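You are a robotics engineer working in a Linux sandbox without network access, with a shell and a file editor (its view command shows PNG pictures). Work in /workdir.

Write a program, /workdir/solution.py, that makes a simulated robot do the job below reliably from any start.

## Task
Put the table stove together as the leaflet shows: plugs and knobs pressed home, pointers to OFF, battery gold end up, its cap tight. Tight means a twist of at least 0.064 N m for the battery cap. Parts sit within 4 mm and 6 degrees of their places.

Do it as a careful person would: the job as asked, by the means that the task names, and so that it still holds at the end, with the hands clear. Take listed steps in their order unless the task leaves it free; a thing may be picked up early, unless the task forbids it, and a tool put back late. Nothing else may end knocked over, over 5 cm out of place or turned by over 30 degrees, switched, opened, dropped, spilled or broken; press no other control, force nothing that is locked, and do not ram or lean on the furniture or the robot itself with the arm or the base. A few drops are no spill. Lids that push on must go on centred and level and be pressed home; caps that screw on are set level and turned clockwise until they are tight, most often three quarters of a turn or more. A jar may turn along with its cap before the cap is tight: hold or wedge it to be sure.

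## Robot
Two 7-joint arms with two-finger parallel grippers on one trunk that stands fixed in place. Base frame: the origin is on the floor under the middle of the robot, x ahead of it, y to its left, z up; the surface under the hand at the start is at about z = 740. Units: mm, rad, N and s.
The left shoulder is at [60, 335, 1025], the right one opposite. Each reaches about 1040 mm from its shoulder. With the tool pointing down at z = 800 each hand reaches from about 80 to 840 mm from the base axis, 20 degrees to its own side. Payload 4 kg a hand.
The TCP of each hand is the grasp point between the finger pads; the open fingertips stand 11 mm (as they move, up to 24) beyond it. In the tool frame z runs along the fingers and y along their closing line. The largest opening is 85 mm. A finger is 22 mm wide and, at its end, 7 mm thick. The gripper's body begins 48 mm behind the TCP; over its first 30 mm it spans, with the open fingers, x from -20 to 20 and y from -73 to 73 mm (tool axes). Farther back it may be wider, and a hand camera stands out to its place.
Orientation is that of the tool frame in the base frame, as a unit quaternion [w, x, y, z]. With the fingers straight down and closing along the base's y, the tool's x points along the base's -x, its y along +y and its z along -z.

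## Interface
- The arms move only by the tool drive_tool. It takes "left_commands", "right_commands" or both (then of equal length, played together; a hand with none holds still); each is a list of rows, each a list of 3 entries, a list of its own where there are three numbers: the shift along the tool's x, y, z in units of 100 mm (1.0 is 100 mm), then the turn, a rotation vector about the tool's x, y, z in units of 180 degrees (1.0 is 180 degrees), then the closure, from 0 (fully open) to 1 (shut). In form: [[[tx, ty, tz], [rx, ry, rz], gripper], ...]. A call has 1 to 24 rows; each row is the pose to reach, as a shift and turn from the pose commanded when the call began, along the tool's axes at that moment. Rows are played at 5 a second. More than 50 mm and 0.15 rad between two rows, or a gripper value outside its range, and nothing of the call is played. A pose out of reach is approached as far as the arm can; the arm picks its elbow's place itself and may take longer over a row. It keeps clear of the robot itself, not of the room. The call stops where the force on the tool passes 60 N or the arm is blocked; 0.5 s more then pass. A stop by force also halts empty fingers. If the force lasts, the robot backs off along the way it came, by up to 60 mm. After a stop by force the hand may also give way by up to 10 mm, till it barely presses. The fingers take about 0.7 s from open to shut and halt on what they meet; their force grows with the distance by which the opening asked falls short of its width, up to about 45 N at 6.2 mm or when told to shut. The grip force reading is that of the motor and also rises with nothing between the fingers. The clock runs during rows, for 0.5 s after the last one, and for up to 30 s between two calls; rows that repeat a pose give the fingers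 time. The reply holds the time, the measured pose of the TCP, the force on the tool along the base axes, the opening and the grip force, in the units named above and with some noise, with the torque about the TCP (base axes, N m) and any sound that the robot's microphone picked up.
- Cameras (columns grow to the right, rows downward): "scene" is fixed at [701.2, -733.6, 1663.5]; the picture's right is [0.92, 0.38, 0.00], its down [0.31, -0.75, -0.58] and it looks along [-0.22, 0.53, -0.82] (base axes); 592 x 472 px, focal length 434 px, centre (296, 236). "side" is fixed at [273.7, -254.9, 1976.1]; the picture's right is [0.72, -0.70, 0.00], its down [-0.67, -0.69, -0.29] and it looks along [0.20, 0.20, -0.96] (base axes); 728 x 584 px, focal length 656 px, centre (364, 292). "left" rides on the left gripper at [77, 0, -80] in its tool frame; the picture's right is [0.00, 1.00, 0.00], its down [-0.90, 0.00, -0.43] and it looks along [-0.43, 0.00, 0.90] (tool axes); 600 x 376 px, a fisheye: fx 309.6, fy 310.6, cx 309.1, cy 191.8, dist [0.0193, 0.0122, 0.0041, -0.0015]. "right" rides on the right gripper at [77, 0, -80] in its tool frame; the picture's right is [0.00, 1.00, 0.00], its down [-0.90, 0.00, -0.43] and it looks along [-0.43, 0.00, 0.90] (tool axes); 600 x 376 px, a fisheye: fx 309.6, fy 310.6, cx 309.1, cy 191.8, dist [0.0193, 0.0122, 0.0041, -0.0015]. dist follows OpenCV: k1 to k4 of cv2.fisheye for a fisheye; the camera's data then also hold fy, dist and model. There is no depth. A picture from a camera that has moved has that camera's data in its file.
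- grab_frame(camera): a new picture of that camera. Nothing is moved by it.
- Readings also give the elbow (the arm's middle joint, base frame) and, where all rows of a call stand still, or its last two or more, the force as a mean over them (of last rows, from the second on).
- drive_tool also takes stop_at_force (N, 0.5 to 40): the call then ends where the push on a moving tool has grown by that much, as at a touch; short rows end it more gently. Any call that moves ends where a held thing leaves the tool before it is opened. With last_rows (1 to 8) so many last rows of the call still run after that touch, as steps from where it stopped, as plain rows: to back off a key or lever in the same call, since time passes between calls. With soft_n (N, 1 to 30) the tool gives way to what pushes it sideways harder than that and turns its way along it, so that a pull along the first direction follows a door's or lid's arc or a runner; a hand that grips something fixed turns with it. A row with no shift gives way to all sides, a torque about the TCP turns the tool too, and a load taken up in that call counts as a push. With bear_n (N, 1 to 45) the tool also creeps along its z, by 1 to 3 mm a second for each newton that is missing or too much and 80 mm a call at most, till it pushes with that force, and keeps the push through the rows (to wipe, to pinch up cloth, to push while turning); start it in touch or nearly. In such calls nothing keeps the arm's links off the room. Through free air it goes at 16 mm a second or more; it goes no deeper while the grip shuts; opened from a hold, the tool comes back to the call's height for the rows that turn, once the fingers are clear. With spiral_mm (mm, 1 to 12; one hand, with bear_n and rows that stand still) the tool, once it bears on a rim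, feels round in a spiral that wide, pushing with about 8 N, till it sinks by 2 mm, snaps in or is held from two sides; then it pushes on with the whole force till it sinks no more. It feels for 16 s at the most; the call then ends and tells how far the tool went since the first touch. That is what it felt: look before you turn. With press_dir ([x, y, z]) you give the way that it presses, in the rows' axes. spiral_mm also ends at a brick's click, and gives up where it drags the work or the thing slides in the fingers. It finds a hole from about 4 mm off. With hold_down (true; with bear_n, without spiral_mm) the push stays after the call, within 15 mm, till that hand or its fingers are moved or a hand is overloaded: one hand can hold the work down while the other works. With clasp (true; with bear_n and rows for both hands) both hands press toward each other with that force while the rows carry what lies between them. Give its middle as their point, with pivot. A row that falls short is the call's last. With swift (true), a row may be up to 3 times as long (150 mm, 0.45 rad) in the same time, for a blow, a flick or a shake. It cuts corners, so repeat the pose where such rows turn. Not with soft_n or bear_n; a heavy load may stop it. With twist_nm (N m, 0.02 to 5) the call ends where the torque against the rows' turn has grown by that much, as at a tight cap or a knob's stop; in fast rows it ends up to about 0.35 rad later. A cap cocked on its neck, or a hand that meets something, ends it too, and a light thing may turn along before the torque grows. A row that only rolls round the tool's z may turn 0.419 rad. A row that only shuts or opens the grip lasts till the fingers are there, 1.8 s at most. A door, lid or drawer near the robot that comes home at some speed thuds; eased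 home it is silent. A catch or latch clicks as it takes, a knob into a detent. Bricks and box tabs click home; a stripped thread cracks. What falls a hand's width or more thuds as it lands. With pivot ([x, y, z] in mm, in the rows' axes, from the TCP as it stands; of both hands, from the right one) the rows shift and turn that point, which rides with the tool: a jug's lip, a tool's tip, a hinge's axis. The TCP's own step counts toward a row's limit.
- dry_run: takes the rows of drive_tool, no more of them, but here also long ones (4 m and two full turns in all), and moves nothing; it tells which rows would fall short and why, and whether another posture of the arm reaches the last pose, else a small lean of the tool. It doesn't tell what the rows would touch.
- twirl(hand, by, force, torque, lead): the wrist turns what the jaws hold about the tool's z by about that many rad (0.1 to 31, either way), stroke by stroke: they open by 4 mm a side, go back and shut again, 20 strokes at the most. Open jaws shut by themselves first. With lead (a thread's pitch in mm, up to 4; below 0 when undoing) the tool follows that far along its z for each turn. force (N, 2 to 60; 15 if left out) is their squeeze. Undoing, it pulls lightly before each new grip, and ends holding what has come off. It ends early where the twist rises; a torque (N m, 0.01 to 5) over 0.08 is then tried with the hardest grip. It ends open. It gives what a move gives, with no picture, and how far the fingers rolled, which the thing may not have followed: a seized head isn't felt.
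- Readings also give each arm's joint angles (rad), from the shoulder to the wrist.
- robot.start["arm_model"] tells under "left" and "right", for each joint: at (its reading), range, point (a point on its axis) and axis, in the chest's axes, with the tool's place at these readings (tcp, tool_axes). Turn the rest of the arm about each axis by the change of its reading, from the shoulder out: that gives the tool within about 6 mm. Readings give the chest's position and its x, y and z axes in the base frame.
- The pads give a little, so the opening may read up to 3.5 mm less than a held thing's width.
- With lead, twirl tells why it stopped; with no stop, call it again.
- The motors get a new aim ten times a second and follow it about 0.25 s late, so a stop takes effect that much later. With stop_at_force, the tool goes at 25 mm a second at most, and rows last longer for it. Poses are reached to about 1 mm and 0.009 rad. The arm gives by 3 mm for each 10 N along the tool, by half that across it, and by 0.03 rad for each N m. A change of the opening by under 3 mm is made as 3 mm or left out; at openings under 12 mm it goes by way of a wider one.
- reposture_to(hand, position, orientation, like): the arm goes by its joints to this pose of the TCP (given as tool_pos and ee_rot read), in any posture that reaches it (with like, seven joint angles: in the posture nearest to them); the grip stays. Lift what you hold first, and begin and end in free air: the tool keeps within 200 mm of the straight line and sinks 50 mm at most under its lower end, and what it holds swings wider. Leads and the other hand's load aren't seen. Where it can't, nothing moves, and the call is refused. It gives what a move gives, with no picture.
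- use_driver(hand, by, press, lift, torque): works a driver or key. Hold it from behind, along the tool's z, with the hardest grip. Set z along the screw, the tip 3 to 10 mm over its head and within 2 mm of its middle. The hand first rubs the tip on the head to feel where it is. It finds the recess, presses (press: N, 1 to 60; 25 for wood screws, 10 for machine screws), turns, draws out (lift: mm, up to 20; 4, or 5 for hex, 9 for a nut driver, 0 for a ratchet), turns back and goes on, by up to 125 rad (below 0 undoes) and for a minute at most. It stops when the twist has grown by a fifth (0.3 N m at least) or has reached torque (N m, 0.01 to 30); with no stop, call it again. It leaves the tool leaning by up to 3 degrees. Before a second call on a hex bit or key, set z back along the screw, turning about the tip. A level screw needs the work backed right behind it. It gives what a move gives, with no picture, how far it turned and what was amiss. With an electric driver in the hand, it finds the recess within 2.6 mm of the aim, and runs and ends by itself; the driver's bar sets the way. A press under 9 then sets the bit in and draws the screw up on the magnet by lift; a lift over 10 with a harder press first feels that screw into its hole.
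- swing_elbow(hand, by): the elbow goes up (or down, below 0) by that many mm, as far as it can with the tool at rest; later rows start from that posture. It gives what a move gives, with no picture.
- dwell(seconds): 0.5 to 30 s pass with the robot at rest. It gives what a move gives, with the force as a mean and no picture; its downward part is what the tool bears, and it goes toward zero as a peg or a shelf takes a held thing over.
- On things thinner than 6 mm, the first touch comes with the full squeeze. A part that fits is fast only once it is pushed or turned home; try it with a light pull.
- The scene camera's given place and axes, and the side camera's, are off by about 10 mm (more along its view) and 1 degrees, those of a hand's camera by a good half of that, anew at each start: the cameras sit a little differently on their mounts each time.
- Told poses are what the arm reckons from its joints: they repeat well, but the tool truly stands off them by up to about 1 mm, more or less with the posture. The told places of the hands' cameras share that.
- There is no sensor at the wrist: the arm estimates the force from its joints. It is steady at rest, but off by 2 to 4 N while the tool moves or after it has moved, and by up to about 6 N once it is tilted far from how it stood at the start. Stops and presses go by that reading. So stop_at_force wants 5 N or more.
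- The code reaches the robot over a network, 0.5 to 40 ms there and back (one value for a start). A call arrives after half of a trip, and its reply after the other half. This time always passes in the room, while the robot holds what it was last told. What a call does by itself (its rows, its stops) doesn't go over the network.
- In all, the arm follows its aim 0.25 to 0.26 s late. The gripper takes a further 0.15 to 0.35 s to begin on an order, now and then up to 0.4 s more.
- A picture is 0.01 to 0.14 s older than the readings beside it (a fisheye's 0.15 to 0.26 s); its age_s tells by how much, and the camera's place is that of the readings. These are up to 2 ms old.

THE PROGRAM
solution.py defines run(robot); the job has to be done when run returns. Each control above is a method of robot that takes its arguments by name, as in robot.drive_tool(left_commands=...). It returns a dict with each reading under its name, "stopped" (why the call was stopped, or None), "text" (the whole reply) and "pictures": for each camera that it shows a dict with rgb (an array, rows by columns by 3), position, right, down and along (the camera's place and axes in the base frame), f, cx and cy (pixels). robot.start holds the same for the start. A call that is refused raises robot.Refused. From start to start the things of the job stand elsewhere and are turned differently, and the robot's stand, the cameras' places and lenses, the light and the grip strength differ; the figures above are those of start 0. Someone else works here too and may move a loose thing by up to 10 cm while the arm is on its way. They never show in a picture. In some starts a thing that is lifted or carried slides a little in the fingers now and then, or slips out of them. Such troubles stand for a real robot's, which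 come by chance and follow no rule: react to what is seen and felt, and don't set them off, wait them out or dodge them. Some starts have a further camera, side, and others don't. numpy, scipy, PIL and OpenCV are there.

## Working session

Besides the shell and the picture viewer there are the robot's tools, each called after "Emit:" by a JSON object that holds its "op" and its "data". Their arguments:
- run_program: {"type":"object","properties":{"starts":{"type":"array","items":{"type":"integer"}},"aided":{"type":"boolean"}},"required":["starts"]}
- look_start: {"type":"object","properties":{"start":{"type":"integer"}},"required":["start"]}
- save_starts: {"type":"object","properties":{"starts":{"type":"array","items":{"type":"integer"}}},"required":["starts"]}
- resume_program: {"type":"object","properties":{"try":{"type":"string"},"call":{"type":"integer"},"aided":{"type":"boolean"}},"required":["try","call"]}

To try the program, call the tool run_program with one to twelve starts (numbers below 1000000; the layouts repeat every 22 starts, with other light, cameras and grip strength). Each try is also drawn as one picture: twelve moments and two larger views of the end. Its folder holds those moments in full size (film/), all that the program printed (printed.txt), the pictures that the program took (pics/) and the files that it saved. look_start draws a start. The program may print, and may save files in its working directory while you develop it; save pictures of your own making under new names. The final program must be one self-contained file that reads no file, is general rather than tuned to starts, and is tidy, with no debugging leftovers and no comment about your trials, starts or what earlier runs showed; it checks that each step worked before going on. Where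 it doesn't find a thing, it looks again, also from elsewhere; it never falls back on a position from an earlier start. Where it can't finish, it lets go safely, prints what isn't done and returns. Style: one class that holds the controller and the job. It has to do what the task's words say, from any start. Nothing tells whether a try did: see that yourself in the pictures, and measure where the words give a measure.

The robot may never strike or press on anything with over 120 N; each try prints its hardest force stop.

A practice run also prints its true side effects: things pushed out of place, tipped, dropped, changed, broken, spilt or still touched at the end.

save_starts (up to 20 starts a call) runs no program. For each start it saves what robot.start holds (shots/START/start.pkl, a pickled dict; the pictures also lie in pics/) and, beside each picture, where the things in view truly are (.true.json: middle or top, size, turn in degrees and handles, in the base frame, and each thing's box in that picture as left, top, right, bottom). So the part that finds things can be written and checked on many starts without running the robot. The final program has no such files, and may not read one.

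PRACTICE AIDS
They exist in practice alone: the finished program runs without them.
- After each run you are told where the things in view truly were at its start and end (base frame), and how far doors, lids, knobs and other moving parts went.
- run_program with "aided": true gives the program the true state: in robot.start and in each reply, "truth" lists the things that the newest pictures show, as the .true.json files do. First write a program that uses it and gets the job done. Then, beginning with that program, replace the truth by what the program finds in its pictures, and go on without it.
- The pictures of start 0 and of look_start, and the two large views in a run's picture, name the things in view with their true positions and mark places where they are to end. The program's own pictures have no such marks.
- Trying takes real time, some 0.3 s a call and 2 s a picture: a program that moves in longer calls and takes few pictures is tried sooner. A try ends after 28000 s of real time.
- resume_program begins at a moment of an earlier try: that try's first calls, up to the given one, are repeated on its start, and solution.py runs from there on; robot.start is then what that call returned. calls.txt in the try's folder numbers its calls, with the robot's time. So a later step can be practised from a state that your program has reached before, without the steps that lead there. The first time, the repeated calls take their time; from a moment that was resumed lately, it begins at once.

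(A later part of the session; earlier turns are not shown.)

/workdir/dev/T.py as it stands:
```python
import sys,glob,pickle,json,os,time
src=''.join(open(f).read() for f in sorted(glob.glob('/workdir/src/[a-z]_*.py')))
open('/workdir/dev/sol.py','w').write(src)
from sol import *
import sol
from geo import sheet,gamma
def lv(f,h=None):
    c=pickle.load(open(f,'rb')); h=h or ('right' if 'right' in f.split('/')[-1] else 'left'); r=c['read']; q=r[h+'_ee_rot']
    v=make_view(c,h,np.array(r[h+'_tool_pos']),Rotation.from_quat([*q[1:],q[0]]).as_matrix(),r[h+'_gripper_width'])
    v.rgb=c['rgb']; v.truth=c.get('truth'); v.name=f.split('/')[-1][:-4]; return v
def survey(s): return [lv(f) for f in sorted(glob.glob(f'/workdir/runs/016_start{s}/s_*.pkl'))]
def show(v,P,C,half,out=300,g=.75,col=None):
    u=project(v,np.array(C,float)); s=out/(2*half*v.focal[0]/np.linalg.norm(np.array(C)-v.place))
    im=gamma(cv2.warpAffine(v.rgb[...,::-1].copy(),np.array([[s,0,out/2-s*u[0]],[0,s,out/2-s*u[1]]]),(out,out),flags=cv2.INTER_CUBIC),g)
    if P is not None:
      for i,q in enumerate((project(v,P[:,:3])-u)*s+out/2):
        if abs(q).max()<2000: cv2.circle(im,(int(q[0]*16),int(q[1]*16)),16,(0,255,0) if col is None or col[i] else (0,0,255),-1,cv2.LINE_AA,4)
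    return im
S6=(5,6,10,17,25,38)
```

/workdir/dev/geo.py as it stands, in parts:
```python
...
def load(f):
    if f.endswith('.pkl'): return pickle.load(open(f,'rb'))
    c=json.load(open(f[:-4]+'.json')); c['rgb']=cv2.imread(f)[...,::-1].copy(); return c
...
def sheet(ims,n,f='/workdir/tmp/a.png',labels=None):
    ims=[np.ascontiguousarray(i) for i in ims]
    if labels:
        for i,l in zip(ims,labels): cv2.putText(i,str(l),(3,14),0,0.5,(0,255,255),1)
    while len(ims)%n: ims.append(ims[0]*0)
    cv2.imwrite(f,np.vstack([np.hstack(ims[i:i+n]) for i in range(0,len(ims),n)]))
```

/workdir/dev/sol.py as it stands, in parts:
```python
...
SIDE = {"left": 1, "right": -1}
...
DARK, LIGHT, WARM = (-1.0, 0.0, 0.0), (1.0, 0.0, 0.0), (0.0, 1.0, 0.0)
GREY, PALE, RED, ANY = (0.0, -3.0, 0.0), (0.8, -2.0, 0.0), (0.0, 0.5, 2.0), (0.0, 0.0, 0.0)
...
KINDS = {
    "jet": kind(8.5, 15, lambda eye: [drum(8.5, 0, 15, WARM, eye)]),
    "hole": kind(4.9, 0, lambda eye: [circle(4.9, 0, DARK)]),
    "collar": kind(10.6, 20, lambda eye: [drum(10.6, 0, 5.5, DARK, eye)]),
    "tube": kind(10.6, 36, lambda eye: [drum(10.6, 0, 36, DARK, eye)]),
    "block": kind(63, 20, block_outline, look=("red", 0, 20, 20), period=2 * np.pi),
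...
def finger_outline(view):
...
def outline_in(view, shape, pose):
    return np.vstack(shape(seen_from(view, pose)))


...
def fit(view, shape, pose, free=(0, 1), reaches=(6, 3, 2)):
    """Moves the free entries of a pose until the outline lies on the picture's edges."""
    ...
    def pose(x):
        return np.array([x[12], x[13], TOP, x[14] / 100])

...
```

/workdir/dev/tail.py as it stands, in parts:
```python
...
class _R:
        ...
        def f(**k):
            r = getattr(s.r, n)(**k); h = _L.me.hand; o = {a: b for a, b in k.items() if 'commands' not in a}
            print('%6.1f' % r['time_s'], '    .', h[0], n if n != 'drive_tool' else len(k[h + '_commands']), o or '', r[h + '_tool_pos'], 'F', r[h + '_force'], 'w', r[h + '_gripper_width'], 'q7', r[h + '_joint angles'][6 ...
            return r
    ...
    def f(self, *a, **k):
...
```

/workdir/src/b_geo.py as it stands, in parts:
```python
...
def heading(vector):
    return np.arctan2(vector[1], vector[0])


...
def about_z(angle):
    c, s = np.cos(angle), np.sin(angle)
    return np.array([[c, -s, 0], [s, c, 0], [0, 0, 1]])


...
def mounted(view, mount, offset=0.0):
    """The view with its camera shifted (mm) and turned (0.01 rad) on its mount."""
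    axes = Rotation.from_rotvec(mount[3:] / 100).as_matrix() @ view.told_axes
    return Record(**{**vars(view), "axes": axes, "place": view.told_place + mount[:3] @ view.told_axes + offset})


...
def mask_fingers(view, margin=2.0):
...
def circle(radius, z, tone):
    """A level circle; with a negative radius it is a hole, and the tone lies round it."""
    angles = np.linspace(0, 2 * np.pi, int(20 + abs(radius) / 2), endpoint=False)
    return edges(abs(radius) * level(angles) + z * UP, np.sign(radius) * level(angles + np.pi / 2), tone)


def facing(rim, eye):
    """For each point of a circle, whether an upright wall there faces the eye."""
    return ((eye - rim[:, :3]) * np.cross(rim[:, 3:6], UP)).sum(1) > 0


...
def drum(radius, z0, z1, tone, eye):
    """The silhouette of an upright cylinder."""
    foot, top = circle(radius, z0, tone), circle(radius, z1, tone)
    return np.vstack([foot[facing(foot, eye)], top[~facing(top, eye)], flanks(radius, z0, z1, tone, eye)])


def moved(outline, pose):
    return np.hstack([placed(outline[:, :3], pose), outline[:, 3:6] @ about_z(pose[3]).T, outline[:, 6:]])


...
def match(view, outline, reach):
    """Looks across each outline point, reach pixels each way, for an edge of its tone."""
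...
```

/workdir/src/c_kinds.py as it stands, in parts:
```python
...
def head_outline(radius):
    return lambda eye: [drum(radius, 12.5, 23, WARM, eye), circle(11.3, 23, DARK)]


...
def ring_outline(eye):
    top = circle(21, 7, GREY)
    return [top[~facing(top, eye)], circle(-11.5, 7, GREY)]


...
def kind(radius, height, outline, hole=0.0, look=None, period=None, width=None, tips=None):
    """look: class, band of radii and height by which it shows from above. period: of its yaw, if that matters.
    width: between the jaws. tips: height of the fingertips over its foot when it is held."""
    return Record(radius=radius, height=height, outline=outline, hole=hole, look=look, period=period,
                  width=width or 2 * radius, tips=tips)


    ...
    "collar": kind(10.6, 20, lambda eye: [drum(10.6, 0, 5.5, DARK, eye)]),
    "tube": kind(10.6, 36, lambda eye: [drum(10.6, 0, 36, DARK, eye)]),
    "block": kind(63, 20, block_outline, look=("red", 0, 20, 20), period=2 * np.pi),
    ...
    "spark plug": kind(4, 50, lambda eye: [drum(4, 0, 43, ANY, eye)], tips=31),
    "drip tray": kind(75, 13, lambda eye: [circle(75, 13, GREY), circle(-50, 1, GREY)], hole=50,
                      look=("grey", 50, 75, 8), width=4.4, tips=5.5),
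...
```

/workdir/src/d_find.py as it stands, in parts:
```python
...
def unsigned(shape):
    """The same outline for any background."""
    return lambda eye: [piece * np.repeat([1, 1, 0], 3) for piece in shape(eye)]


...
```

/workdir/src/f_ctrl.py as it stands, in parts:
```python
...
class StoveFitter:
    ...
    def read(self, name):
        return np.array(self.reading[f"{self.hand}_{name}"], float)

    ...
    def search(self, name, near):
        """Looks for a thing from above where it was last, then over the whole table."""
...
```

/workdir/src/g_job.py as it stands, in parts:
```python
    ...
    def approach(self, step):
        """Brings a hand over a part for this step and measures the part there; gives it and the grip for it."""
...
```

```bash
cd /workdir; grep -B14 '!!' runs/017_start5/log.txt | cut -c1-260; echo; grep -B14 '!!' runs/017_start17/log.txt | cut -c1-260; echo; grep -B12 -A6 'STOP.*\(60\|76\)' runs/017_start17/log.txt | cut -c1-300 | head -40
```

```text
 234.1     . l 10  [455.2, 148.1, 938.3] F [-0.1, -0.1, -0.7] w 12.9 q7 -0.187  
 234.1   pic 29 left inspect-driptray
 234.1   fit inspect-driptray [510.48 163.49 802.     0.01] d [ 0.56 -0.53  0.    0.  ] score 0.60
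 234.1 < inspect drip tray ([ 0.56 -0.53  0.    0.  ] 0.60)
 234.1 > mount drip tray
 234.1 > approach drip tray
 237.8     . l 16  [235.7, -284.4, 884.8] F [-0.9, 0.4, 0.2] w 30.0 q7 0.019  
 237.8   pic 30 left approach-driptray
 237.8   fit approach-driptray [ 277.07 -324.67  740.      0.  ] d [ 0.66 -1.    0.    0.  ] score 0.63
 237.8 < approach drip tray ({drip tray [ 277.07 -324.67  740.      0.  ] 0.87 False} {left (0 0.35) [  0.   -79.24  28.08] 4.45 5.24 0.02})
 237.8 > take drip tray
 239.6     . l 10  [233.7, -285.0, 885.0] F [0.1, -0.3, 0.7] w 14.1 q7 0.017  left hand out of reach, approached as far as the arm can: row 3 (row 3: the arm would meet the other arm; short by 18.0 mm and 0.0 rad)
 240.7     . l 24 {'stop_at_force': 8} [230.9, -287.6, 874.6] F [-0.8, -0.2, 1.2] w 14.1 q7 0.007  left hand out of reach, approached as far as the arm can: row 3 (row 3: the arm would meet the other arm; short by 4.0 mm and 0.0 rad)
 241.5     . l 2 {'stop_at_force': 8} [230.9, -287.4, 874.3] F [-0.7, -0.4, 1.2] w 14.1 q7 0.007  left hand out of reach, approached as far as the arm can: row 1 (row 1: the arm would meet the other arm; short by 5.0 mm and 0.0 rad)
 241.5 !! take drip tray RuntimeError('the fingers met something 106 mm above their place on the drip tray')

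 387.5   fit inspect-simmercap [563.7  210.57 839.    -0.02] d [0.93 0.04 0.   0.  ] score 0.91
 387.5 < inspect simmer cap ([0.93 0.04 0.   0.  ] 0.91)
 387.5 > mount pan rest
 387.5 > approach pan rest
 392.7     . r 23  [327.5, -580.2, 1066.3] F [0.6, 0.2, 0.6] w 36.4 q7 2.471  stops so far: 1, the hardest at 76 N
 398.1     . l 24  [630.1, 551.9, 921.1] F [-1.9, -0.4, 1.0] w 29.5 q7 -0.621  stops so far: 1, the hardest at 76 N
 398.8     . l 1  [630.2, 551.9, 921.1] F [-1.9, -0.4, 1.0] w 29.5 q7 -0.62  stops so far: 1, the hardest at 76 N
 398.8   pic 46 left approach-panrest
 398.8   fit approach-panrest [639.93 574.41 740.     0.29] d [-1.69  3.71  0.   -0.  ] score 0.71
 398.8 < approach pan rest ({pan rest [639.93 574.41 740.     0.29] 0.78 False} {left (0 0.00) [-50.     0.    73.09] 1.08 5.48 0.37})
 398.8 > take pan rest
 401.2     . l 8  [615.5, 530.2, 837.6] F [-0.9, 0.2, 0.7] w 23.7 q7 -0.623  stops so far: 1, the hardest at 76 N
 402.9     . l 6 {'stop_at_force': 8} [616.2, 529.9, 812.7] F [-0.1, 0.2, 2.4] w 23.7 q7 -0.62  stops so far: 1, the hardest at 76 N
 404.3     . l 2  [616.2, 530.0, 812.7] F [-0.1, 0.1, 2.3] w 0.0 q7 -0.62  stops so far: 1, the hardest at 76 N
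 404.3 !! take pan rest RuntimeError('the jaws shut to 0.0 mm on the pan rest')

 150.2     . r 5  [601.2, -32.6, 869.8] F [0.4, 0.6, 1.0] w 0.0 q7 -0.115  
 151.1     . r 2  [601.5, -35.1, 865.4] F [0.7, 1.2, -0.1] w 0.0 q7 -0.108  
 152.9     . r 8 {'stop_at_force': 6} [602.0, -34.9, 859.1] F [0.8, -0.6, 1.5] w 0.0 q7 -0.106 STOP stopped in row 6 (right hand): the force on the tool changed by as much as was asked 
 154.1     . r 3  [601.1, -35.2, 858.9] F [0.6, -0.8, 4.7] w 0.0 q7 -0.103  
 155.2     . r 3  [601.6, -35.6, 858.6] F [0.5, -0.9, 8.9] w 0.0 q7 -0.101  
 156.3     . r 3  [602.4, -35.9, 858.3] F [0.7, -1.1, 12.7] w 0.0 q7 -0.098  
 157.5     . r 3  [602.3, -35.7, 858.2] F [0.6, -1.1, 15.5] w 0.0 q7 -0.098  
 158.6     . r 3  [602.4, -36.1, 858.1] F [1.0, -1.3, 19.4] w 0.0 q7 -0.094  
 159.7     . r 3  [603.0, -36.1, 857.7] F [1.5, -1.7, 23.5] w 0.0 q7 -0.093  
 160.9     . r 3  [603.0, -36.5, 857.5] F [1.0, -1.2, 27.3] w 0.0 q7 -0.089  
 162.0     . r 3  [603.3, -36.4, 856.9] F [0.9, -0.7, 29.7] w 0.0 q7 -0.086  
 163.1     . r 3  [603.5, -36.2, 856.6] F [-0.4, -1.2, 34.2] w 0.0 q7 -0.084  
 164.2     . r 3  [604.4, -40.2, 852.2] F [1.7, -0.1, 1.6] w 0.0 q7 -0.08 STOP stopped in row 3 (right hand): the force on the tool passed its limit at 76 N (the readings are from after the stop) heard: snap | stops so far: 1, the hardest at 76 N
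 165.5     . r 4  [607.8, -34.6, 881.8] F [0.1, 0.5, 0.9] w 0.0 q7 -0.115  stops so far: 1, the hardest at 76 N
 166.6     . r 3  [606.6, -35.4, 906.9] F [0.7, 0.5, 0.7] w 0.0 q7 -0.133  stops so far: 1, the hardest at 76 N
 166.6 < press spark plug True
 166.6 > inspect spark plug
 168.2     . r 5  [557.1, -33.2, 904.1] F [1.3, -0.7, 0.6] w 0.0 q7 -0.129  stops so far: 1, the hardest at 76 N
 168.2   pic 21 right inspect-sparkplug
--
 176.8 > take spark plug
 179.2     . l 8  [324.6, 161.2, 829.2] F [0.1, 0.1, 1.8] w 22.0 q7 0.134  stops so far: 1, the hardest at 76 N
 181.1     . l 7 {'stop_at_force': 8} [324.4, 160.9, 800.5] F [-0.4, 0.8, 0.9] w 22.0 q7 0.166  stops so far: 1, the hardest at 76 N
 182.6     . l 2  [324.4, 160.9, 800.5] F [-0.4, 0.8, 0.9] w 8.4 q7 0.166  stops so far: 1, the hardest at 76 N
 184.2     . l 5  [325.0, 161.2, 824.8] F [0.5, 0.5, -0.7] w 8.4 q7 0.136  stops so far: 1, the hardest at 76 N
 184.2 > seat spark plug
 184.2 > aim spark plug
 187.9     . l 16  [573.0, 215.5, 909.3] F [0.4, 0.3, 0.6] w 8.4 q7 0.241  stops so far: 1, the hardest at 76 N
 187.9   pic 23 left aim-sparkplug
 187.9   fit aim-sparkplug [605.62 210.22 802.    -0.02] d [-0.05  2.98  0.    0.  ] score 0.68
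 187.9 < aim spark plug ([605.62 210.22 839.5 ] [6.02 0.   0.  ])
 189.9     . l 7  [605.9, 210.1, 864.2] F [0.3, -0.6, 0.4] w 8.4 q7 0.246  stops so far: 1, the hardest at 76 N
 192.8     . l 13 {'stop_at_force': 6} [606.3, 209.5, 840.7] F [-0.4, -0.3, 2.7] w 8.4 q7 0.251 STOP stopped in row 12 (left hand): the force on the tool changed by as much as was asked stops so far: 1, the hardest at 76 N
 194.1     . l 2  [606.3, 209.5, 840.6] F [-0.3, -0.3, 2.1] w 16.8 q7 0.251  stops so far: 1, the hardest at 76 N
 195.7     . l 5  [606.0, 209.9, 871.7] F [-0.7, 0.3, 0.0] w 16.8 q7 0.239  stops so far: 1, the hardest at 76 N
 195.7 > press spark plug
 197.2     . l 5  [606.4, 210.0, 869.9] F [-1.0, 0.7, 0.8] w 0.0 q7 0.239  stops so far: 1, the hardest at 76 N
 198.2     . l 2  [605.2, 206.8, 865.7] F [-0.9, 1.0, 1.1] w 0.0 q7 0.234  stops so far: 1, the hardest at 76 N
 199.9     . l 8 {'stop_at_force': 6} [606.3, 207.0, 858.6] F [-1.5, 0.7, 2.1] w 0.0 q7 0.236 STOP stopped in row 6 (left hand): the force on the tool changed by as much as was asked stops so far: 1, the hardest at 76 N
 201.1     . l 3  [605.5, 207.4, 858.7] F [-1.1, 0.1, 5.9] w 0.0 q7 0.237  stops so far: 1, the hardest at 76 N
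```

```bash
cd /workdir; cat > dev/sumlog.py <<'EOF'
import sys,re,glob
for d in sys.argv[1:]:
    print('==',d); row=None
    for l in open(d+'/log.txt'):
        m=re.search(r'> mount (.*)',l)
        if m:
            if row: print(row)
            row='%4.0f %-11s'%(float(l.split()[0]),m[1][:11])
        if row is None: continue
        m=re.search(r'fit (\w+)-\S* \[.*\] d \[(.*)\] score (.*)',l)
        if m: v=list(map(float,m[2].split())); row+=' %s(%.1f,%.1f%s)%s'%(m[1][:2],v[0],v[1],',%.1f'%v[2] if v[2] else '',m[3][1:] if m[3][0]=='0' else '1')
        m=re.search(r'< approach.*\{(left|right) \((\S+)',l)
        if m: row+=' '+m[1][0].upper()+m[2][:4]
        if 'spiral_mm' in l: row+=' SPIRAL'
        if 'heard' in l: row+=' <'+l.split('heard:')[1].strip()[:25]+'>'
        if '!!' in l: row+=' '+l[7:150].strip()
        if '> search' in l: row+=' SEARCH'
        if '< press' in l and 'False' in l: row+=' NOSNAP'
        if 'STOP' in l and 'stop_at' not in l and 'spiral' not in l: row+=' ['+l.split('STOP')[1][:50].strip()+']'
    print(row)
EOF
python dev/sumlog.py runs/017_start{17,25,38}
```

```text
== runs/017_start17
  59 throat      ap(0.1,-0.0).70 L0.20 ai(-0.1,2.0).73 in(0.5,0.5).73
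  95 throat      ap(-0.1,-0.6).75 R0.40 ai(0.3,-2.2).75 in(0.2,0.2).78
 126 spark plug  ap(-0.3,-0.1).89 R0 ai(0.8,-0.8).66 <snap | stops so far: 1, t> [stopped in row 3 (right hand): the force on the t] in(-0.5,0.3).68
 168 spark plug  ap(0.1,1.5).88 L0 ai(-0.1,3.0).68 <snap | stops so far: 1, t> in(-0.2,0.4).78
 213 drip tray   ap(-0.6,2.8).86 L0 ai(-0.3,2.7).32 ai(-0.6,1.9).66 in(0.1,-0.9).44
 239 drip tray   ap(1.3,1.4).87 L0 ai(-2.6,1.9).50 ai(0.9,-2.1).50 in(1.1,0.5).72
 266 big head    ap(-1.2,-0.2).63 L0.20 ai(-1.4,0.8).65 in(0.3,0.3).57
 291 small head  ap(-0.8,1.1).67 L0.40 ai(1.2,-0.0).77 in(0.7,0.4).72
 315 big cap     ap(0.0,2.1).82 L0.10 ai(-1.7,0.7).43 in(0.6,0.3).66
 338 small cap   ap(-0.3,-0.5).97 R0.10 ai(2.2,-3.0).65 in(0.0,-0.5).88
 365 simmer cap  ap(0.1,0.2).93 R0.30 ai(-1.5,1.2).95 in(0.9,0.0).91
 388 pan rest    ap(-1.7,3.7).71 L0 !! take pan rest RuntimeError('the jaws shut to 0.0 mm on the pan rest')
== runs/017_start25
  53 throat      ap(0.0,-0.2).77 L0.10 ai(0.3,0.1).90 in(0.3,0.5).71
  89 throat      ap(-0.6,-0.6).86 R0.10 ai(-1.0,-0.5).83 in(0.2,0.8).64
 118 spark plug  ap(-0.5,0.1).97 R0 ai(1.1,0.1).75 <snap> in(-0.7,0.1).82
 160 spark plug  ap(0.7,0.5).94 L0 ai(0.6,0.4).78 SPIRAL <snap> in(-0.3,0.2).58
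 214 drip tray   ap(0.4,1.4).90 L0 ai(-0.1,5.0).38 ai(0.2,1.1).71 in(-0.4,-0.1).41
 240 drip tray   ap(0.1,0.2).82 L0 ai(-2.6,1.8).57 ai(-1.2,-0.8).41 in(0.6,-0.6).71
 268 big head    ap(-1.1,0.1).63 L0.10 ai(0.5,0.1).60 in(0.4,0.5).69
 292 small head  ap(-0.2,-0.7).68 R0.30 ai(-0.8,-0.3).60 in(0.7,0.1).66
 321 big cap     ap(-0.3,0.3).96 L0.40 ai(1.6,0.6).74 in(0.0,0.5).77
 350 small cap   ap(-0.2,-1.0).79 L0 ai(-0.5,-0.6).48 in(1.4,0.1).75
 373 simmer cap  ap(-0.6,0.7).83 L0.30 ai(0.3,1.4).77 in(-0.3,0.8).83
 395 pan rest    ap(0.3,2.1).76 L0 ai(-0.6,1.9).51 ai(0.1,-0.1).76 in(0.1,0.4).68
 422 pan rest    ap(0.5,0.0).78 R0 ai(0.1,-0.2).50 ai(-0.1,-1.0).92 in(1.0,1.1).67
 453 chrome ring ap(-0.7,-1.8).50 L0 ai(-0.8,-0.6).99 in(-0.3,0.1).60
 485 chrome ring ap(0.6,-0.8).47 L0 ai(-0.1,0.1).99 in(1.2,-0.1).45
 507 knob        ap(0.1,1.0).82 L0 ai(-0.1,-0.5).14 <snap> in(0.1,0.2).78
 545 knob        ap(-0.3,-0.4).85 L0 ai(4.2,-3.7).20 SPIRAL <snap> in(0.3,0.4).78
 584 battery     ap(0.5,-0.6).81 L0 ai(-0.1,0.2).86 in(0.4,0.1).54
 608 battery cap ap(-0.0,-0.6).95 L0.20 ai(0.0,-0.1).88 [the twist at the wrist rose to the torque asked f] in(0.3,1.3).48
== runs/017_start38
  53 throat      ap(-1.0,-0.9).79 L0.10 ai(-0.2,-0.3).92 in(0.5,0.1).66
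  88 throat      ap(0.0,-0.2).70 R0.10 ai(-0.8,-0.6).87 in(-0.2,0.2).65
 117 spark plug  ap(-0.5,-1.3).92 R0 ai(0.5,0.5).92 <snap> in(-0.3,-0.1).63
 159 spark plug  ap(0.3,1.5).89 L0 ai(1.1,-0.0).83 <snap> in(0.1,-0.3).71
 204 drip tray   ap(0.2,-1.5).93 L0 ai(-2.5,0.9).45 ai(0.5,0.3).73 in(0.0,0.3).35
 228 drip tray   ap(1.2,-0.7).96 L0 ai(-1.1,3.1).47 ai(-0.8,-0.1).75 in(-0.3,-0.8).27
 254 big head    ap(-0.4,-1.1).72 L0.10 ai(0.1,0.1).69 in(0.4,-0.8).64
 278 small head  ap(-0.9,-1.1).65 R0.10 ai(-1.7,-0.8).52 in(-0.1,-0.5).66
 306 big cap     ap(0.6,-0.5).86 L0 ai(2.1,0.1).50 in(0.3,-0.1).79
 333 small cap   ap(0.2,-0.7).73 R0 ai(-2.8,-0.9).40 in(0.7,0.1).74
 360 simmer cap  ap(-0.9,-0.6).89 L0.30 ai(0.1,0.2).72 in(-0.3,0.7).93
 387 pan rest    ap(-0.2,-1.0).71 L0 ai(-0.3,0.6).51 ai(0.0,0.4).76 in(0.3,1.0).58
 412 pan rest    ap(0.0,-0.2).70 R0 ai(0.4,-0.6).45 ai(0.2,-0.6).80 in(0.6,0.8).57
 444 chrome ring ap(0.9,-0.8).39 SEARCH ap(0.4,-0.4).40 R0 ai(-1.6,-0.3).96 in(-0.1,1.0).40
 473 chrome ring ap(-1.4,-1.7).35 SEARCH ap(-0.6,0.6).48 R0 ai(-0.0,0.1).98 in(-1.1,1.0).43
 502 knob        ap(0.5,-2.2).77 L0 ai(5.4,0.1).36 SPIRAL <snap> in(-0.1,0.7).76
 553 knob        ap(0.9,-0.5).83 L0 ai(-0.1,2.0).37 <snap> in(1.6,1.8).72
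 591 battery     ap(-0.1,-0.8).76 L0 ai(0.7,0.9).84 in(-0.2,-0.2).51
 618 battery cap ap(-0.1,-1.0).76 R-0.1 ai(-0.5,-0.9).93 SPIRAL [the twist at the wrist rose to the torque asked f] in(-1.5,-1.3).40
```

View /workdir/runs/017_start38/film.png

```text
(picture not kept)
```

```bash
cd /workdir/dev; cat >> T.py <<'EOF'
np.set_printoptions(suppress=True,linewidth=200,precision=2)
def LV(f):
    v=lv(f,'right' if '_right_' in f.split('/')[-1] else 'left'); v.state=pickle.load(open(f,'rb'))['state']; v.f=f
    return mask_fingers(mounted(v,v.state['mounts'][v.hand]))
def G(run,tag): return [LV(f) for f in sorted(glob.glob(f'/workdir/runs/{run}/v*_{tag}.pkl'))]
def nearest(v,name,mounted=None,ahead=45):
    p=v.tcp+v.tool[:,0]*ahead
    return min([t for t in v.state['things'] if t.name==name and mounted in(None,t.mounted)],key=lambda t:np.linalg.norm(t.pose[:2]-p[:2]))
def fitshow(v,shape,pose,half,z=0,free=(0,1),out=270,reaches=(9,5,3,2)):
    p,sc=fit(v,shape,pose,free,reaches); o=moved(outline_in(v,shape,p),p); m=match(v,o,2)
    im=show(v,o[m.visible],p[:3]+[0,0,z],half,out,col=((m.weight>.5)&(abs(m.offset)<1))[m.visible]); cv2.putText(im,'%s %.2f'%((p-pose)[list(free)].round(1),sc),(3,14),0,.5,(0,255,255),1); return im
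EOF
cat > t7.py <<'EOF'
from T import *
ims=[]
for v in G('017*','aim-knob'): ims.append(fitshow(v,KINDS['collar'].outline,nearest(v,'collar').pose,32,5))
for v in G('017*','inspect-sparkplug')[:2]: ims.append(fitshow(v,KINDS['spark plug'].outline,nearest(v,'spark plug',True).pose,25,35))
for v in G('017*','approach-chromering')[:6]: ims.append(fitshow(v,unsigned(KINDS['chrome ring'].outline),nearest(v,'chrome ring').pose,32,5))
for n in 'big','small':
  for v in G('017*','aim-%scap'%n)[:3]: ims.append(fitshow(v,KINDS[n+' head'].outline,nearest(v,n+' head').pose,48,20))
for v in G('017*','inspect-driptray')[:6]: ims.append(fitshow(v,unsigned(KINDS['drip tray'].outline),nearest(v,'drip tray',True).pose,90,5))
for v in G('017*','inspect-chromering')[:4]: ims.append(fitshow(v,unsigned(KINDS['chrome ring'].outline),nearest(v,'chrome ring',True).pose,32,5))
for v in G('017*','inspect-batterycap')[:2]: ims.append(fitshow(v,(KINDS['battery cap'].outline),nearest(v,'battery cap',True).pose-[0,0,5.7,0],32,5))
sheet(ims,6)
EOF
python t7.py; grep -A22 "> seat battery cap" ../runs/017_start38/log.txt | cut -c1-420
```

```text
 634.6 > seat battery cap
 634.6 > aim battery cap
 640.0     . r 24  [394.1, -200.2, 909.9] F [0.7, 1.2, -1.3] w 29.7 q7 0.248  
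 641.2     . r 4  [376.8, -203.4, 909.6] F [2.8, -0.8, 0.4] w 29.7 q7 0.134  
 641.2   pic 72 right aim-batterycap
 641.2   fit aim-batterycap [ 410.95 -195.95  802.      0.02] d [-0.51 -0.9   0.    0.  ] score 0.93
 641.2 < aim battery cap ([ 412.64 -195.5   860.7 ] [ 0.26 -0.1   0.  ])
 643.0     . r 6  [412.7, -195.8, 872.7] F [1.7, -0.6, 1.3] w 29.7 q7 0.194  
 644.5     . r 8 {'stop_at_force': 6} [413.1, -195.6, 866.5] F [0.4, 0.6, 0.6] w 29.7 q7 0.201 STOP stopped in row 5 (right hand): the force on the tool changed by as much as was asked 
 648.6     . r 3 {'bear_n': 8, 'spiral_mm': 4} [410.5, -196.0, 860.7] F [3.5, -1.1, -0.4] w 29.7 q7 0.202 STOP stopped in row 3 (right hand): it sank and bears again, or is held from two sides the right tool went since the first touch: [-2.6, -0.4, -5.9]
 650.0     . r 2  [410.5, -196.0, 860.7] F [2.6, -1.1, -0.6] w 39.6 q7 0.202  
 651.3     . r 4  [410.6, -196.3, 884.7] F [0.7, -1.1, -1.1] w 39.6 q7 0.175  
 651.3 > tighten battery cap
 652.8     . r 5  [411.2, -195.6, 882.6] F [2.3, 0.8, -1.2] w 42.3 q7 0.166  
 654.5     . r 6 {'stop_at_force': 8} [410.4, -196.0, 858.7] F [0.6, 1.0, 0.1] w 42.3 q7 0.197  
 719.2     . r twirl {'hand': 'right', 'by': 24, 'force': 20, 'torque': 0.12, 'lead': 2} [411.1, -196.0, 854.1] F [1.4, 1.2, 0.8] w 44.4 q7 -3.06  fingers rolled: 16.406 | strokes: 6
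 745.8     . r twirl {'hand': 'right', 'by': 24, 'force': 20, 'torque': 0.12, 'lead': 2} [410.7, -196.0, 852.9] F [2.2, 1.1, 0.8] w 44.4 q7 -1.66 STOP the twist at the wrist rose to the torque asked for fingers rolled: 2.094 | strokes: 3
 746.7     . r 2  [410.7, -196.0, 852.9] F [2.2, 1.1, 0.7] w 41.6 q7 -1.66  
 748.0     . r 4  [410.8, -196.0, 883.1] F [2.9, 0.7, -1.5] w 41.6 q7 -1.723  
 748.0 > inspect battery cap
 750.1     . r 8  [420.5, -153.7, 918.5] F [0.3, -1.1, 0.0] w 41.6 q7 -1.869  
 750.1   pic 73 right inspect-batterycap
 750.1   fit inspect-batterycap [ 409.43 -197.28  832.      0.02] d [-1.51 -1.33  0.    0.  ] score 0.40
```

View /workdir/tmp/a.png

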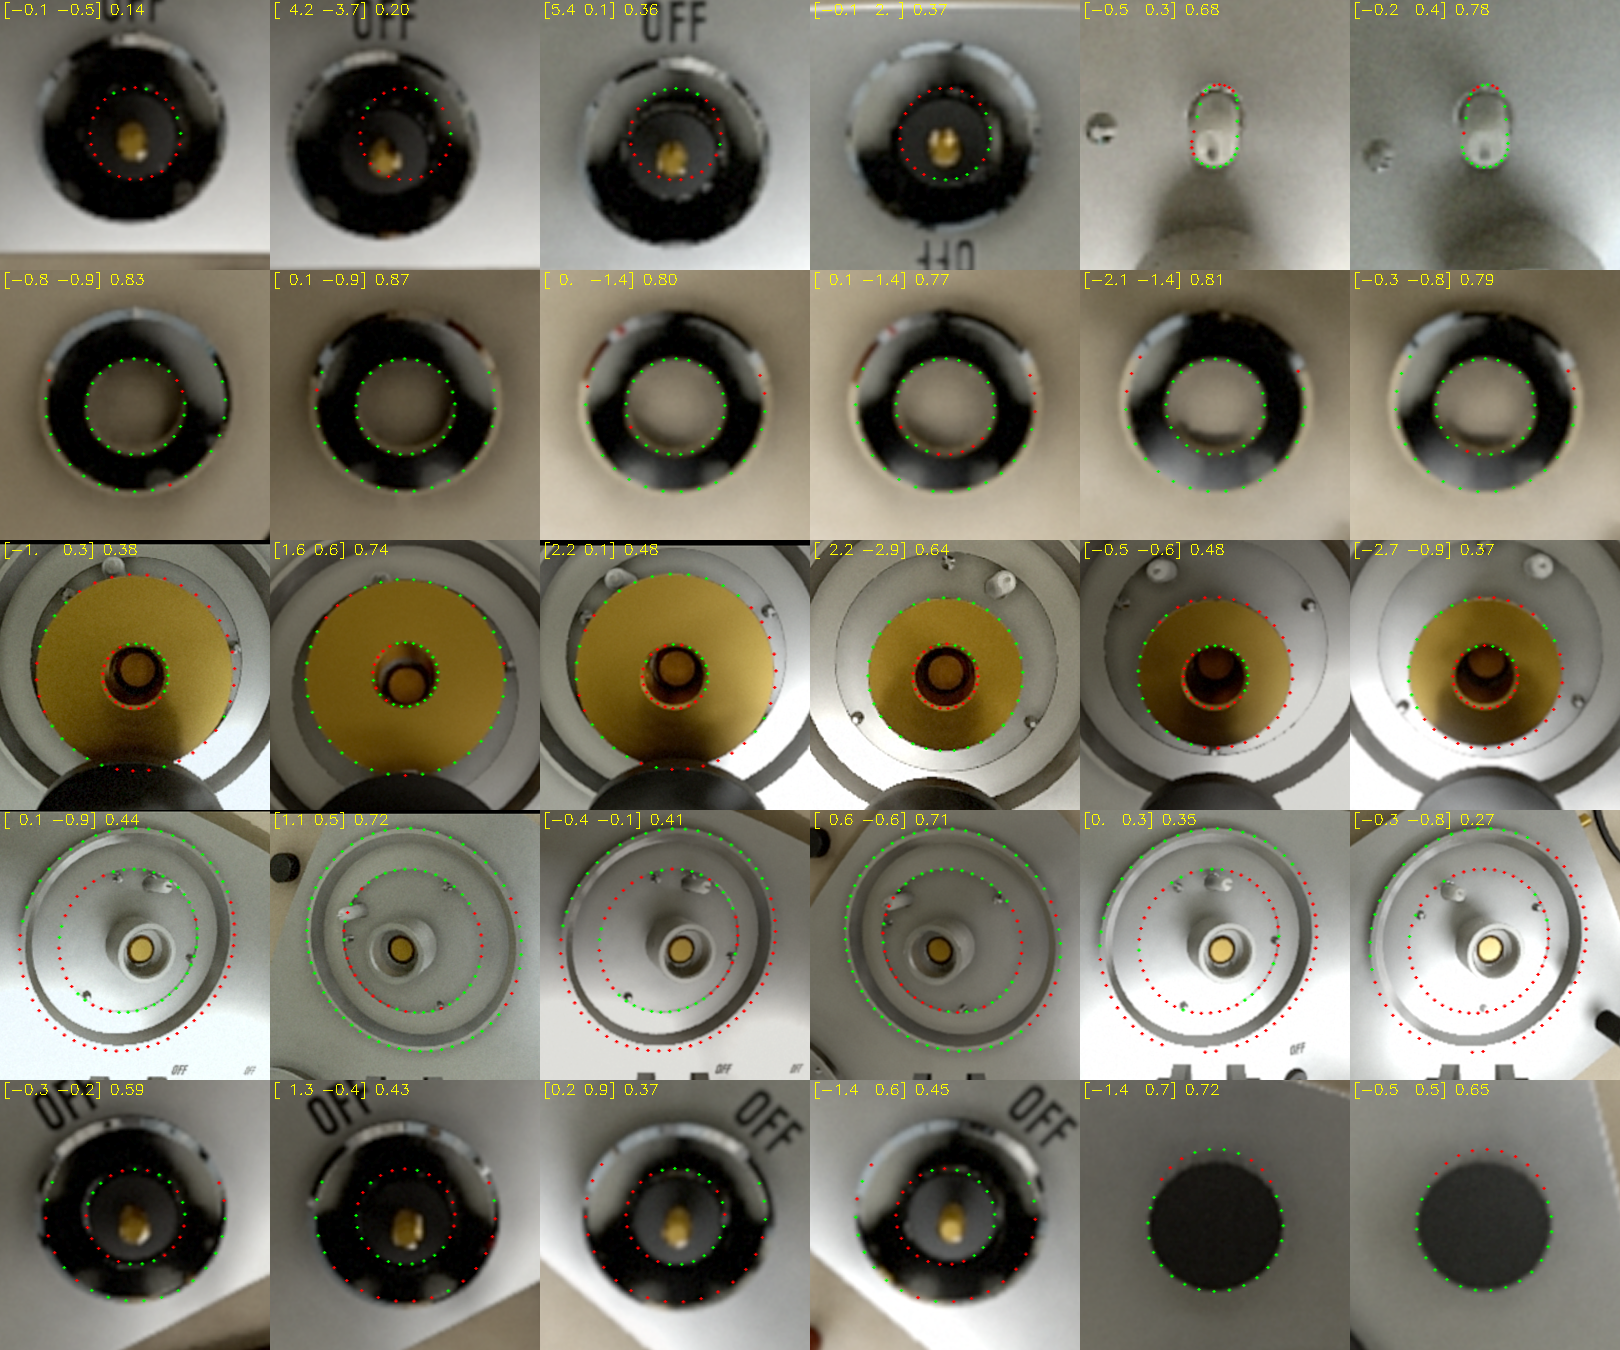

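```bash
cd /workdir/src && python - <<'EOF'
s=open('c_kinds.py').read()
s=s.replace('''    return lambda eye: [drum(radius, 12.5, 23, WARM, eye), circle(11.3, 23, DARK)]''','''    hole = circle(11.3, 23, DARK)
    return lambda eye: [drum(radius, 12.5, 23, WARM, eye), hole[facing(hole, eye)][::2]]''')
s=s.replace("top = circle(21, 7, GREY)","top = circle(21, 7, ANY)").replace("circle(-11.5, 7, GREY)","circle(-11.5, 7, ANY)")
s=s.replace('''    "tube": kind''','''    "stem": kind(3, 20, lambda eye: [drum(3, 5.5, 20, WARM, eye)]),
    "tube": kind''')
s=s.replace("[circle(75, 13, GREY), circle(-50, 1, GREY)]","[circle(75, 13, GREY), circle(71, 13, ANY), circle(-50, 1, GREY)]")
open('c_kinds.py','w').write(s)
EOF
cd ../dev; cat > t8.py <<'EOF'
from T import *
import re
def helds(run):
  for d in sorted(glob.glob('/workdir/runs/'+run)):
    for l in open(d+'/log.txt'):
        m=re.search(r'< approach (.*?) \(\{.*\} \{\w+ \(.*\) \[(.*?)\]',l)
        if m: name=m[1]; off=np.array(m[2].split(),float)
        m=re.search(r'pic (\d+) \w+ aim',l)
        if m:
            v=LV(glob.glob(d+'/v%03d_*'%int(m[1]))[0]); az=heading(v.tool[:,0])
            yield name,v,np.r_[v.tcp-about_z(az)@off,v.state['stove'][3]],az
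if __name__=='__main__':
  R={}; ims={}
  for n,v,p,az in helds('017*'):
    sh=unsigned(KINDS[n].outline); a,sa=fit(v,sh,p,(0,1),(9,5,3,2)); b,sb=fit(v,sh,p,(0,1,2),(9,5,3,2))
    R.setdefault(n,[]).append('(%.1f %.1f|%.2f / %.1f %.1f %.1f|%.2f)'%(*((a-p)[:3]@about_z(az))[:2],sa,*((b-p)[:3]@about_z(az)),sb))
    ims.setdefault(n,[]).append(fitshow(v,sh,p,max(28,KINDS[n].radius*1.3),KINDS[n].height/2,(0,1,2)))
  for n in R: print(n,*R[n][:4])
  I=[i for n in ims for i in ims[n][-2:] if 'small' not in n]
  I+=[fitshow(v,KINDS['stem'].outline,nearest(v,'collar').pose,12,12) for v in G('017*','aim-knob')]
  I+=[fitshow(v,unsigned(KINDS['drip tray'].outline),nearest(v,'drip tray',True).pose,90,5) for v in G('017*','inspect-driptray')[2:6]]
  sheet(I,6)
EOF
python t8.py
```

```text
throat (-0.2 1.7|0.53 / -4.3 1.6 -8.2|0.67) (-0.5 0.2|0.61 / -1.3 0.3 -4.7|0.64) (0.6 1.5|0.72 / -6.0 0.6 -10.2|0.82) (0.1 1.1|0.63 / -1.3 0.6 -1.7|0.81)
spark plug (1.1 -0.2|0.35 / -2.1 -0.1 -5.7|0.39) (2.8 0.1|0.45 / 2.7 0.1 -0.2|0.46) (6.0 0.4|0.51 / 5.4 0.3 -2.5|0.57) (4.5 0.8|0.60 / 3.3 0.8 -2.1|0.60)
drip tray (1.1 2.2|0.33 / 1.3 1.2 -1.5|0.44) (-3.1 -0.7|0.49 / -3.3 -0.1 -1.5|0.43) (1.1 5.9|0.26 / 0.3 -4.0 -7.0|0.37) (-2.7 -2.1|0.48 / -3.3 1.3 -4.1|0.49)
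big head (-0.5 1.0|0.64 / -0.9 0.9 -1.3|0.81) (-0.3 0.8|0.88 / -0.6 0.8 -0.4|0.91) (0.3 -0.2|0.80 / 0.1 0.1 -0.4|0.85)
small head (-0.0 0.8|0.45 / -0.2 0.8 -2.1|0.67) (-0.9 0.4|0.63 / -1.3 0.3 -1.6|0.84) (-0.9 0.2|0.91 / -1.1 0.2 -0.3|0.93)
big cap (0.2 1.3|0.44 / -0.3 1.4 -1.4|0.88) (-0.2 1.0|0.62 / -1.1 0.7 -1.5|0.91) (-0.3 0.4|0.82 / -0.6 0.5 -0.5|0.87)
small cap (-0.8 -0.1|0.93 / -0.8 -0.1 0.0|0.93) (1.0 1.2|0.77 / 0.4 1.1 -0.7|0.85) (-0.1 -0.5|0.59 / -1.3 0.2 -1.8|0.80)
simmer cap (-0.1 -0.2|0.67 / 0.0 -0.2 0.4|0.67) (-0.7 0.8|0.67 / -1.0 0.9 -0.6|0.68) (-0.4 0.2|0.75 / -0.3 0.2 0.2|0.75)
pan rest (-1.8 0.8|0.51 / -2.0 0.8 -0.4|0.50) (-0.1 0.1|0.51 / -0.1 0.1 0.3|0.49) (-0.6 -0.0|0.51 / -1.0 0.2 -1.5|0.57) (-0.2 -0.5|0.43 / 0.0 -0.3 -1.8|0.51)
chrome ring (0.3 0.5|0.86 / -0.3 0.5 -0.6|0.86) (-0.3 0.8|0.92 / -0.4 0.8 -0.2|0.92) (-1.5 0.1|0.79 / -2.2 0.1 -0.9|0.82) (-0.7 -0.1|0.78 / -1.8 -0.1 -1.1|0.81)
knob (-0.9 0.8|0.61 / -2.5 0.8 -2.8|0.66) (2.0 1.0|0.68 / 0.5 1.0 -2.7|0.76) (1.2 -0.1|0.60 / 0.9 -0.1 -0.6|0.64) (-0.4 -1.7|0.39 / -0.7 -1.7 -0.8|0.34)
battery (-0.7 -0.1|0.67 / -4.4 -0.0 -7.0|0.73) (-0.5 0.4|0.68 / -3.4 0.6 -6.1|0.74)
battery cap (-0.8 0.6|0.53 / -1.8 0.6 -2.5|0.66) (1.4 -0.3|0.44 / -0.5 -0.1 -2.7|0.58)
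```

View /workdir/tmp/a.png

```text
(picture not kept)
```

```bash
cd /workdir/dev; cat > t9.py <<'EOF'
from t8 import *
def fo(v):
    u=Record(**vars(v)); u.free=np.ones_like(v.free); o=finger_outline(v); out=[]
    for h in (o[:18],o[18:]):
        m=match(u,h,5); out+=[np.median(m.offset[:8]),np.median(m.offset[8:])]
    return np.array(out)
ims=[]
for s in (17,25,38):
    for h in SIDE:
        V=[v for v in G(f'017_start{s}','survey-') if v.hand==h]; print(s,h,V[0].state['mounts'][h],end=' ')
        M=G(f'017_start{s}','aim-throat')[0].state['mounts'][h]; print(M,np.mean([fo(mounted(v,M)) for v in V],0))
        for v in G(f'017_start{s}','approach-*'):
            if v.hand==h and s==17: print('    ',v.name,v.opening,fo(v),((v.told_place-v.tcp)@v.tool))
for n,v,p,az in helds('017_start17'):
    if n in('big cap','throat','small cap','spark plug'): ims.append(show(v,np.vstack([finger_outline(v),moved(outline_in(v,KINDS[n].outline,p),p)]),v.tcp+v.tool[:,2]*10,45,500))
sheet(ims,3)
EOF
python t9.py
```

```text
17 left [0. 0. 0. 0. 0. 0.] [ 0.99 -6.06 13.27 -1.03 -0.4   1.12] [-0.85 -0.5   0.49  0.43]
     v013_left_approach-throat 52.4 [-2.85 -2.67  2.29  2.93] [ 76.33  -0.78 -80.05]
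     v022_left_approach-sparkplug 30.0 [-0.76 -2.45  2.45 -1.44] [ 76.07  -0.6  -79.97]
     v025_left_approach-driptray 30.0 [-2.57 -2.18  2.74  3.38] [ 77.4   -0.47 -80.44]
     v028_left_approach-driptray 30.0 [ 1.15  1.   -1.04 -1.14] [ 76.29   0.64 -80.09]
     v031_left_approach-bighead 84.8 [-3.   -2.7   2.51  2.78] [ 76.43  -0.74 -80.15]
     v034_left_approach-smallhead 68.5 [-2.11 -2.47  2.23  1.94] [ 75.96  -0.5  -80.37]
     v037_left_approach-bigcap 82.0 [-3.26 -3.02  2.82  3.69] [ 76.5   -0.87 -80.  ]
     v046_left_approach-panrest 29.5 [-2.65 -2.17  3.15  3.77] [ 77.38  -0.71 -80.08]
17 right [0. 0. 0. 0. 0. 0.] [ 3.   -3.37  3.08  0.15  0.3   0.4 ] [ 0.19  0.27 -0.1  -0.06]
     v016_right_approach-throat 52.4 [ 0.97  0.96 -1.22 -1.36] [ 76.65   0.37 -80.03]
     v019_right_approach-sparkplug 30.4 [0.52 0.34 0.18 0.08] [ 76.76  -0.11 -80.31]
     v040_right_approach-smallcap 66.8 [ 1.12  0.92 -1.09 -0.98] [ 76.5    0.39 -80.15]
     v043_right_approach-simmercap 42.4 [ 1.1   0.98 -0.5  -0.87] [ 76.79  -0.01 -80.4 ]
25 left [0. 0. 0. 0. 0. 0.] [-0.29 -6.52 -5.14  0.38  0.63  0.11] [ 0.35  0.85 -0.43 -0.2 ]
25 right [0. 0. 0. 0. 0. 0.] [ 1.64 -0.43 -6.88  0.67  0.04 -1.29] [ 0.02  0.18 -0.12  0.04]
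38 left [0. 0. 0. 0. 0. 0.] [ 4.55  1.17 -4.09 -0.11 -0.04 -0.04] [ 0.6   0.62 -0.4  -0.4 ]
38 right [0. 0. 0. 0. 0. 0.] [ 4.09 -1.36 -6.61 -0.96 -0.19 -0.78] [ 0.28  0.2  -0.07 -0.21]
```

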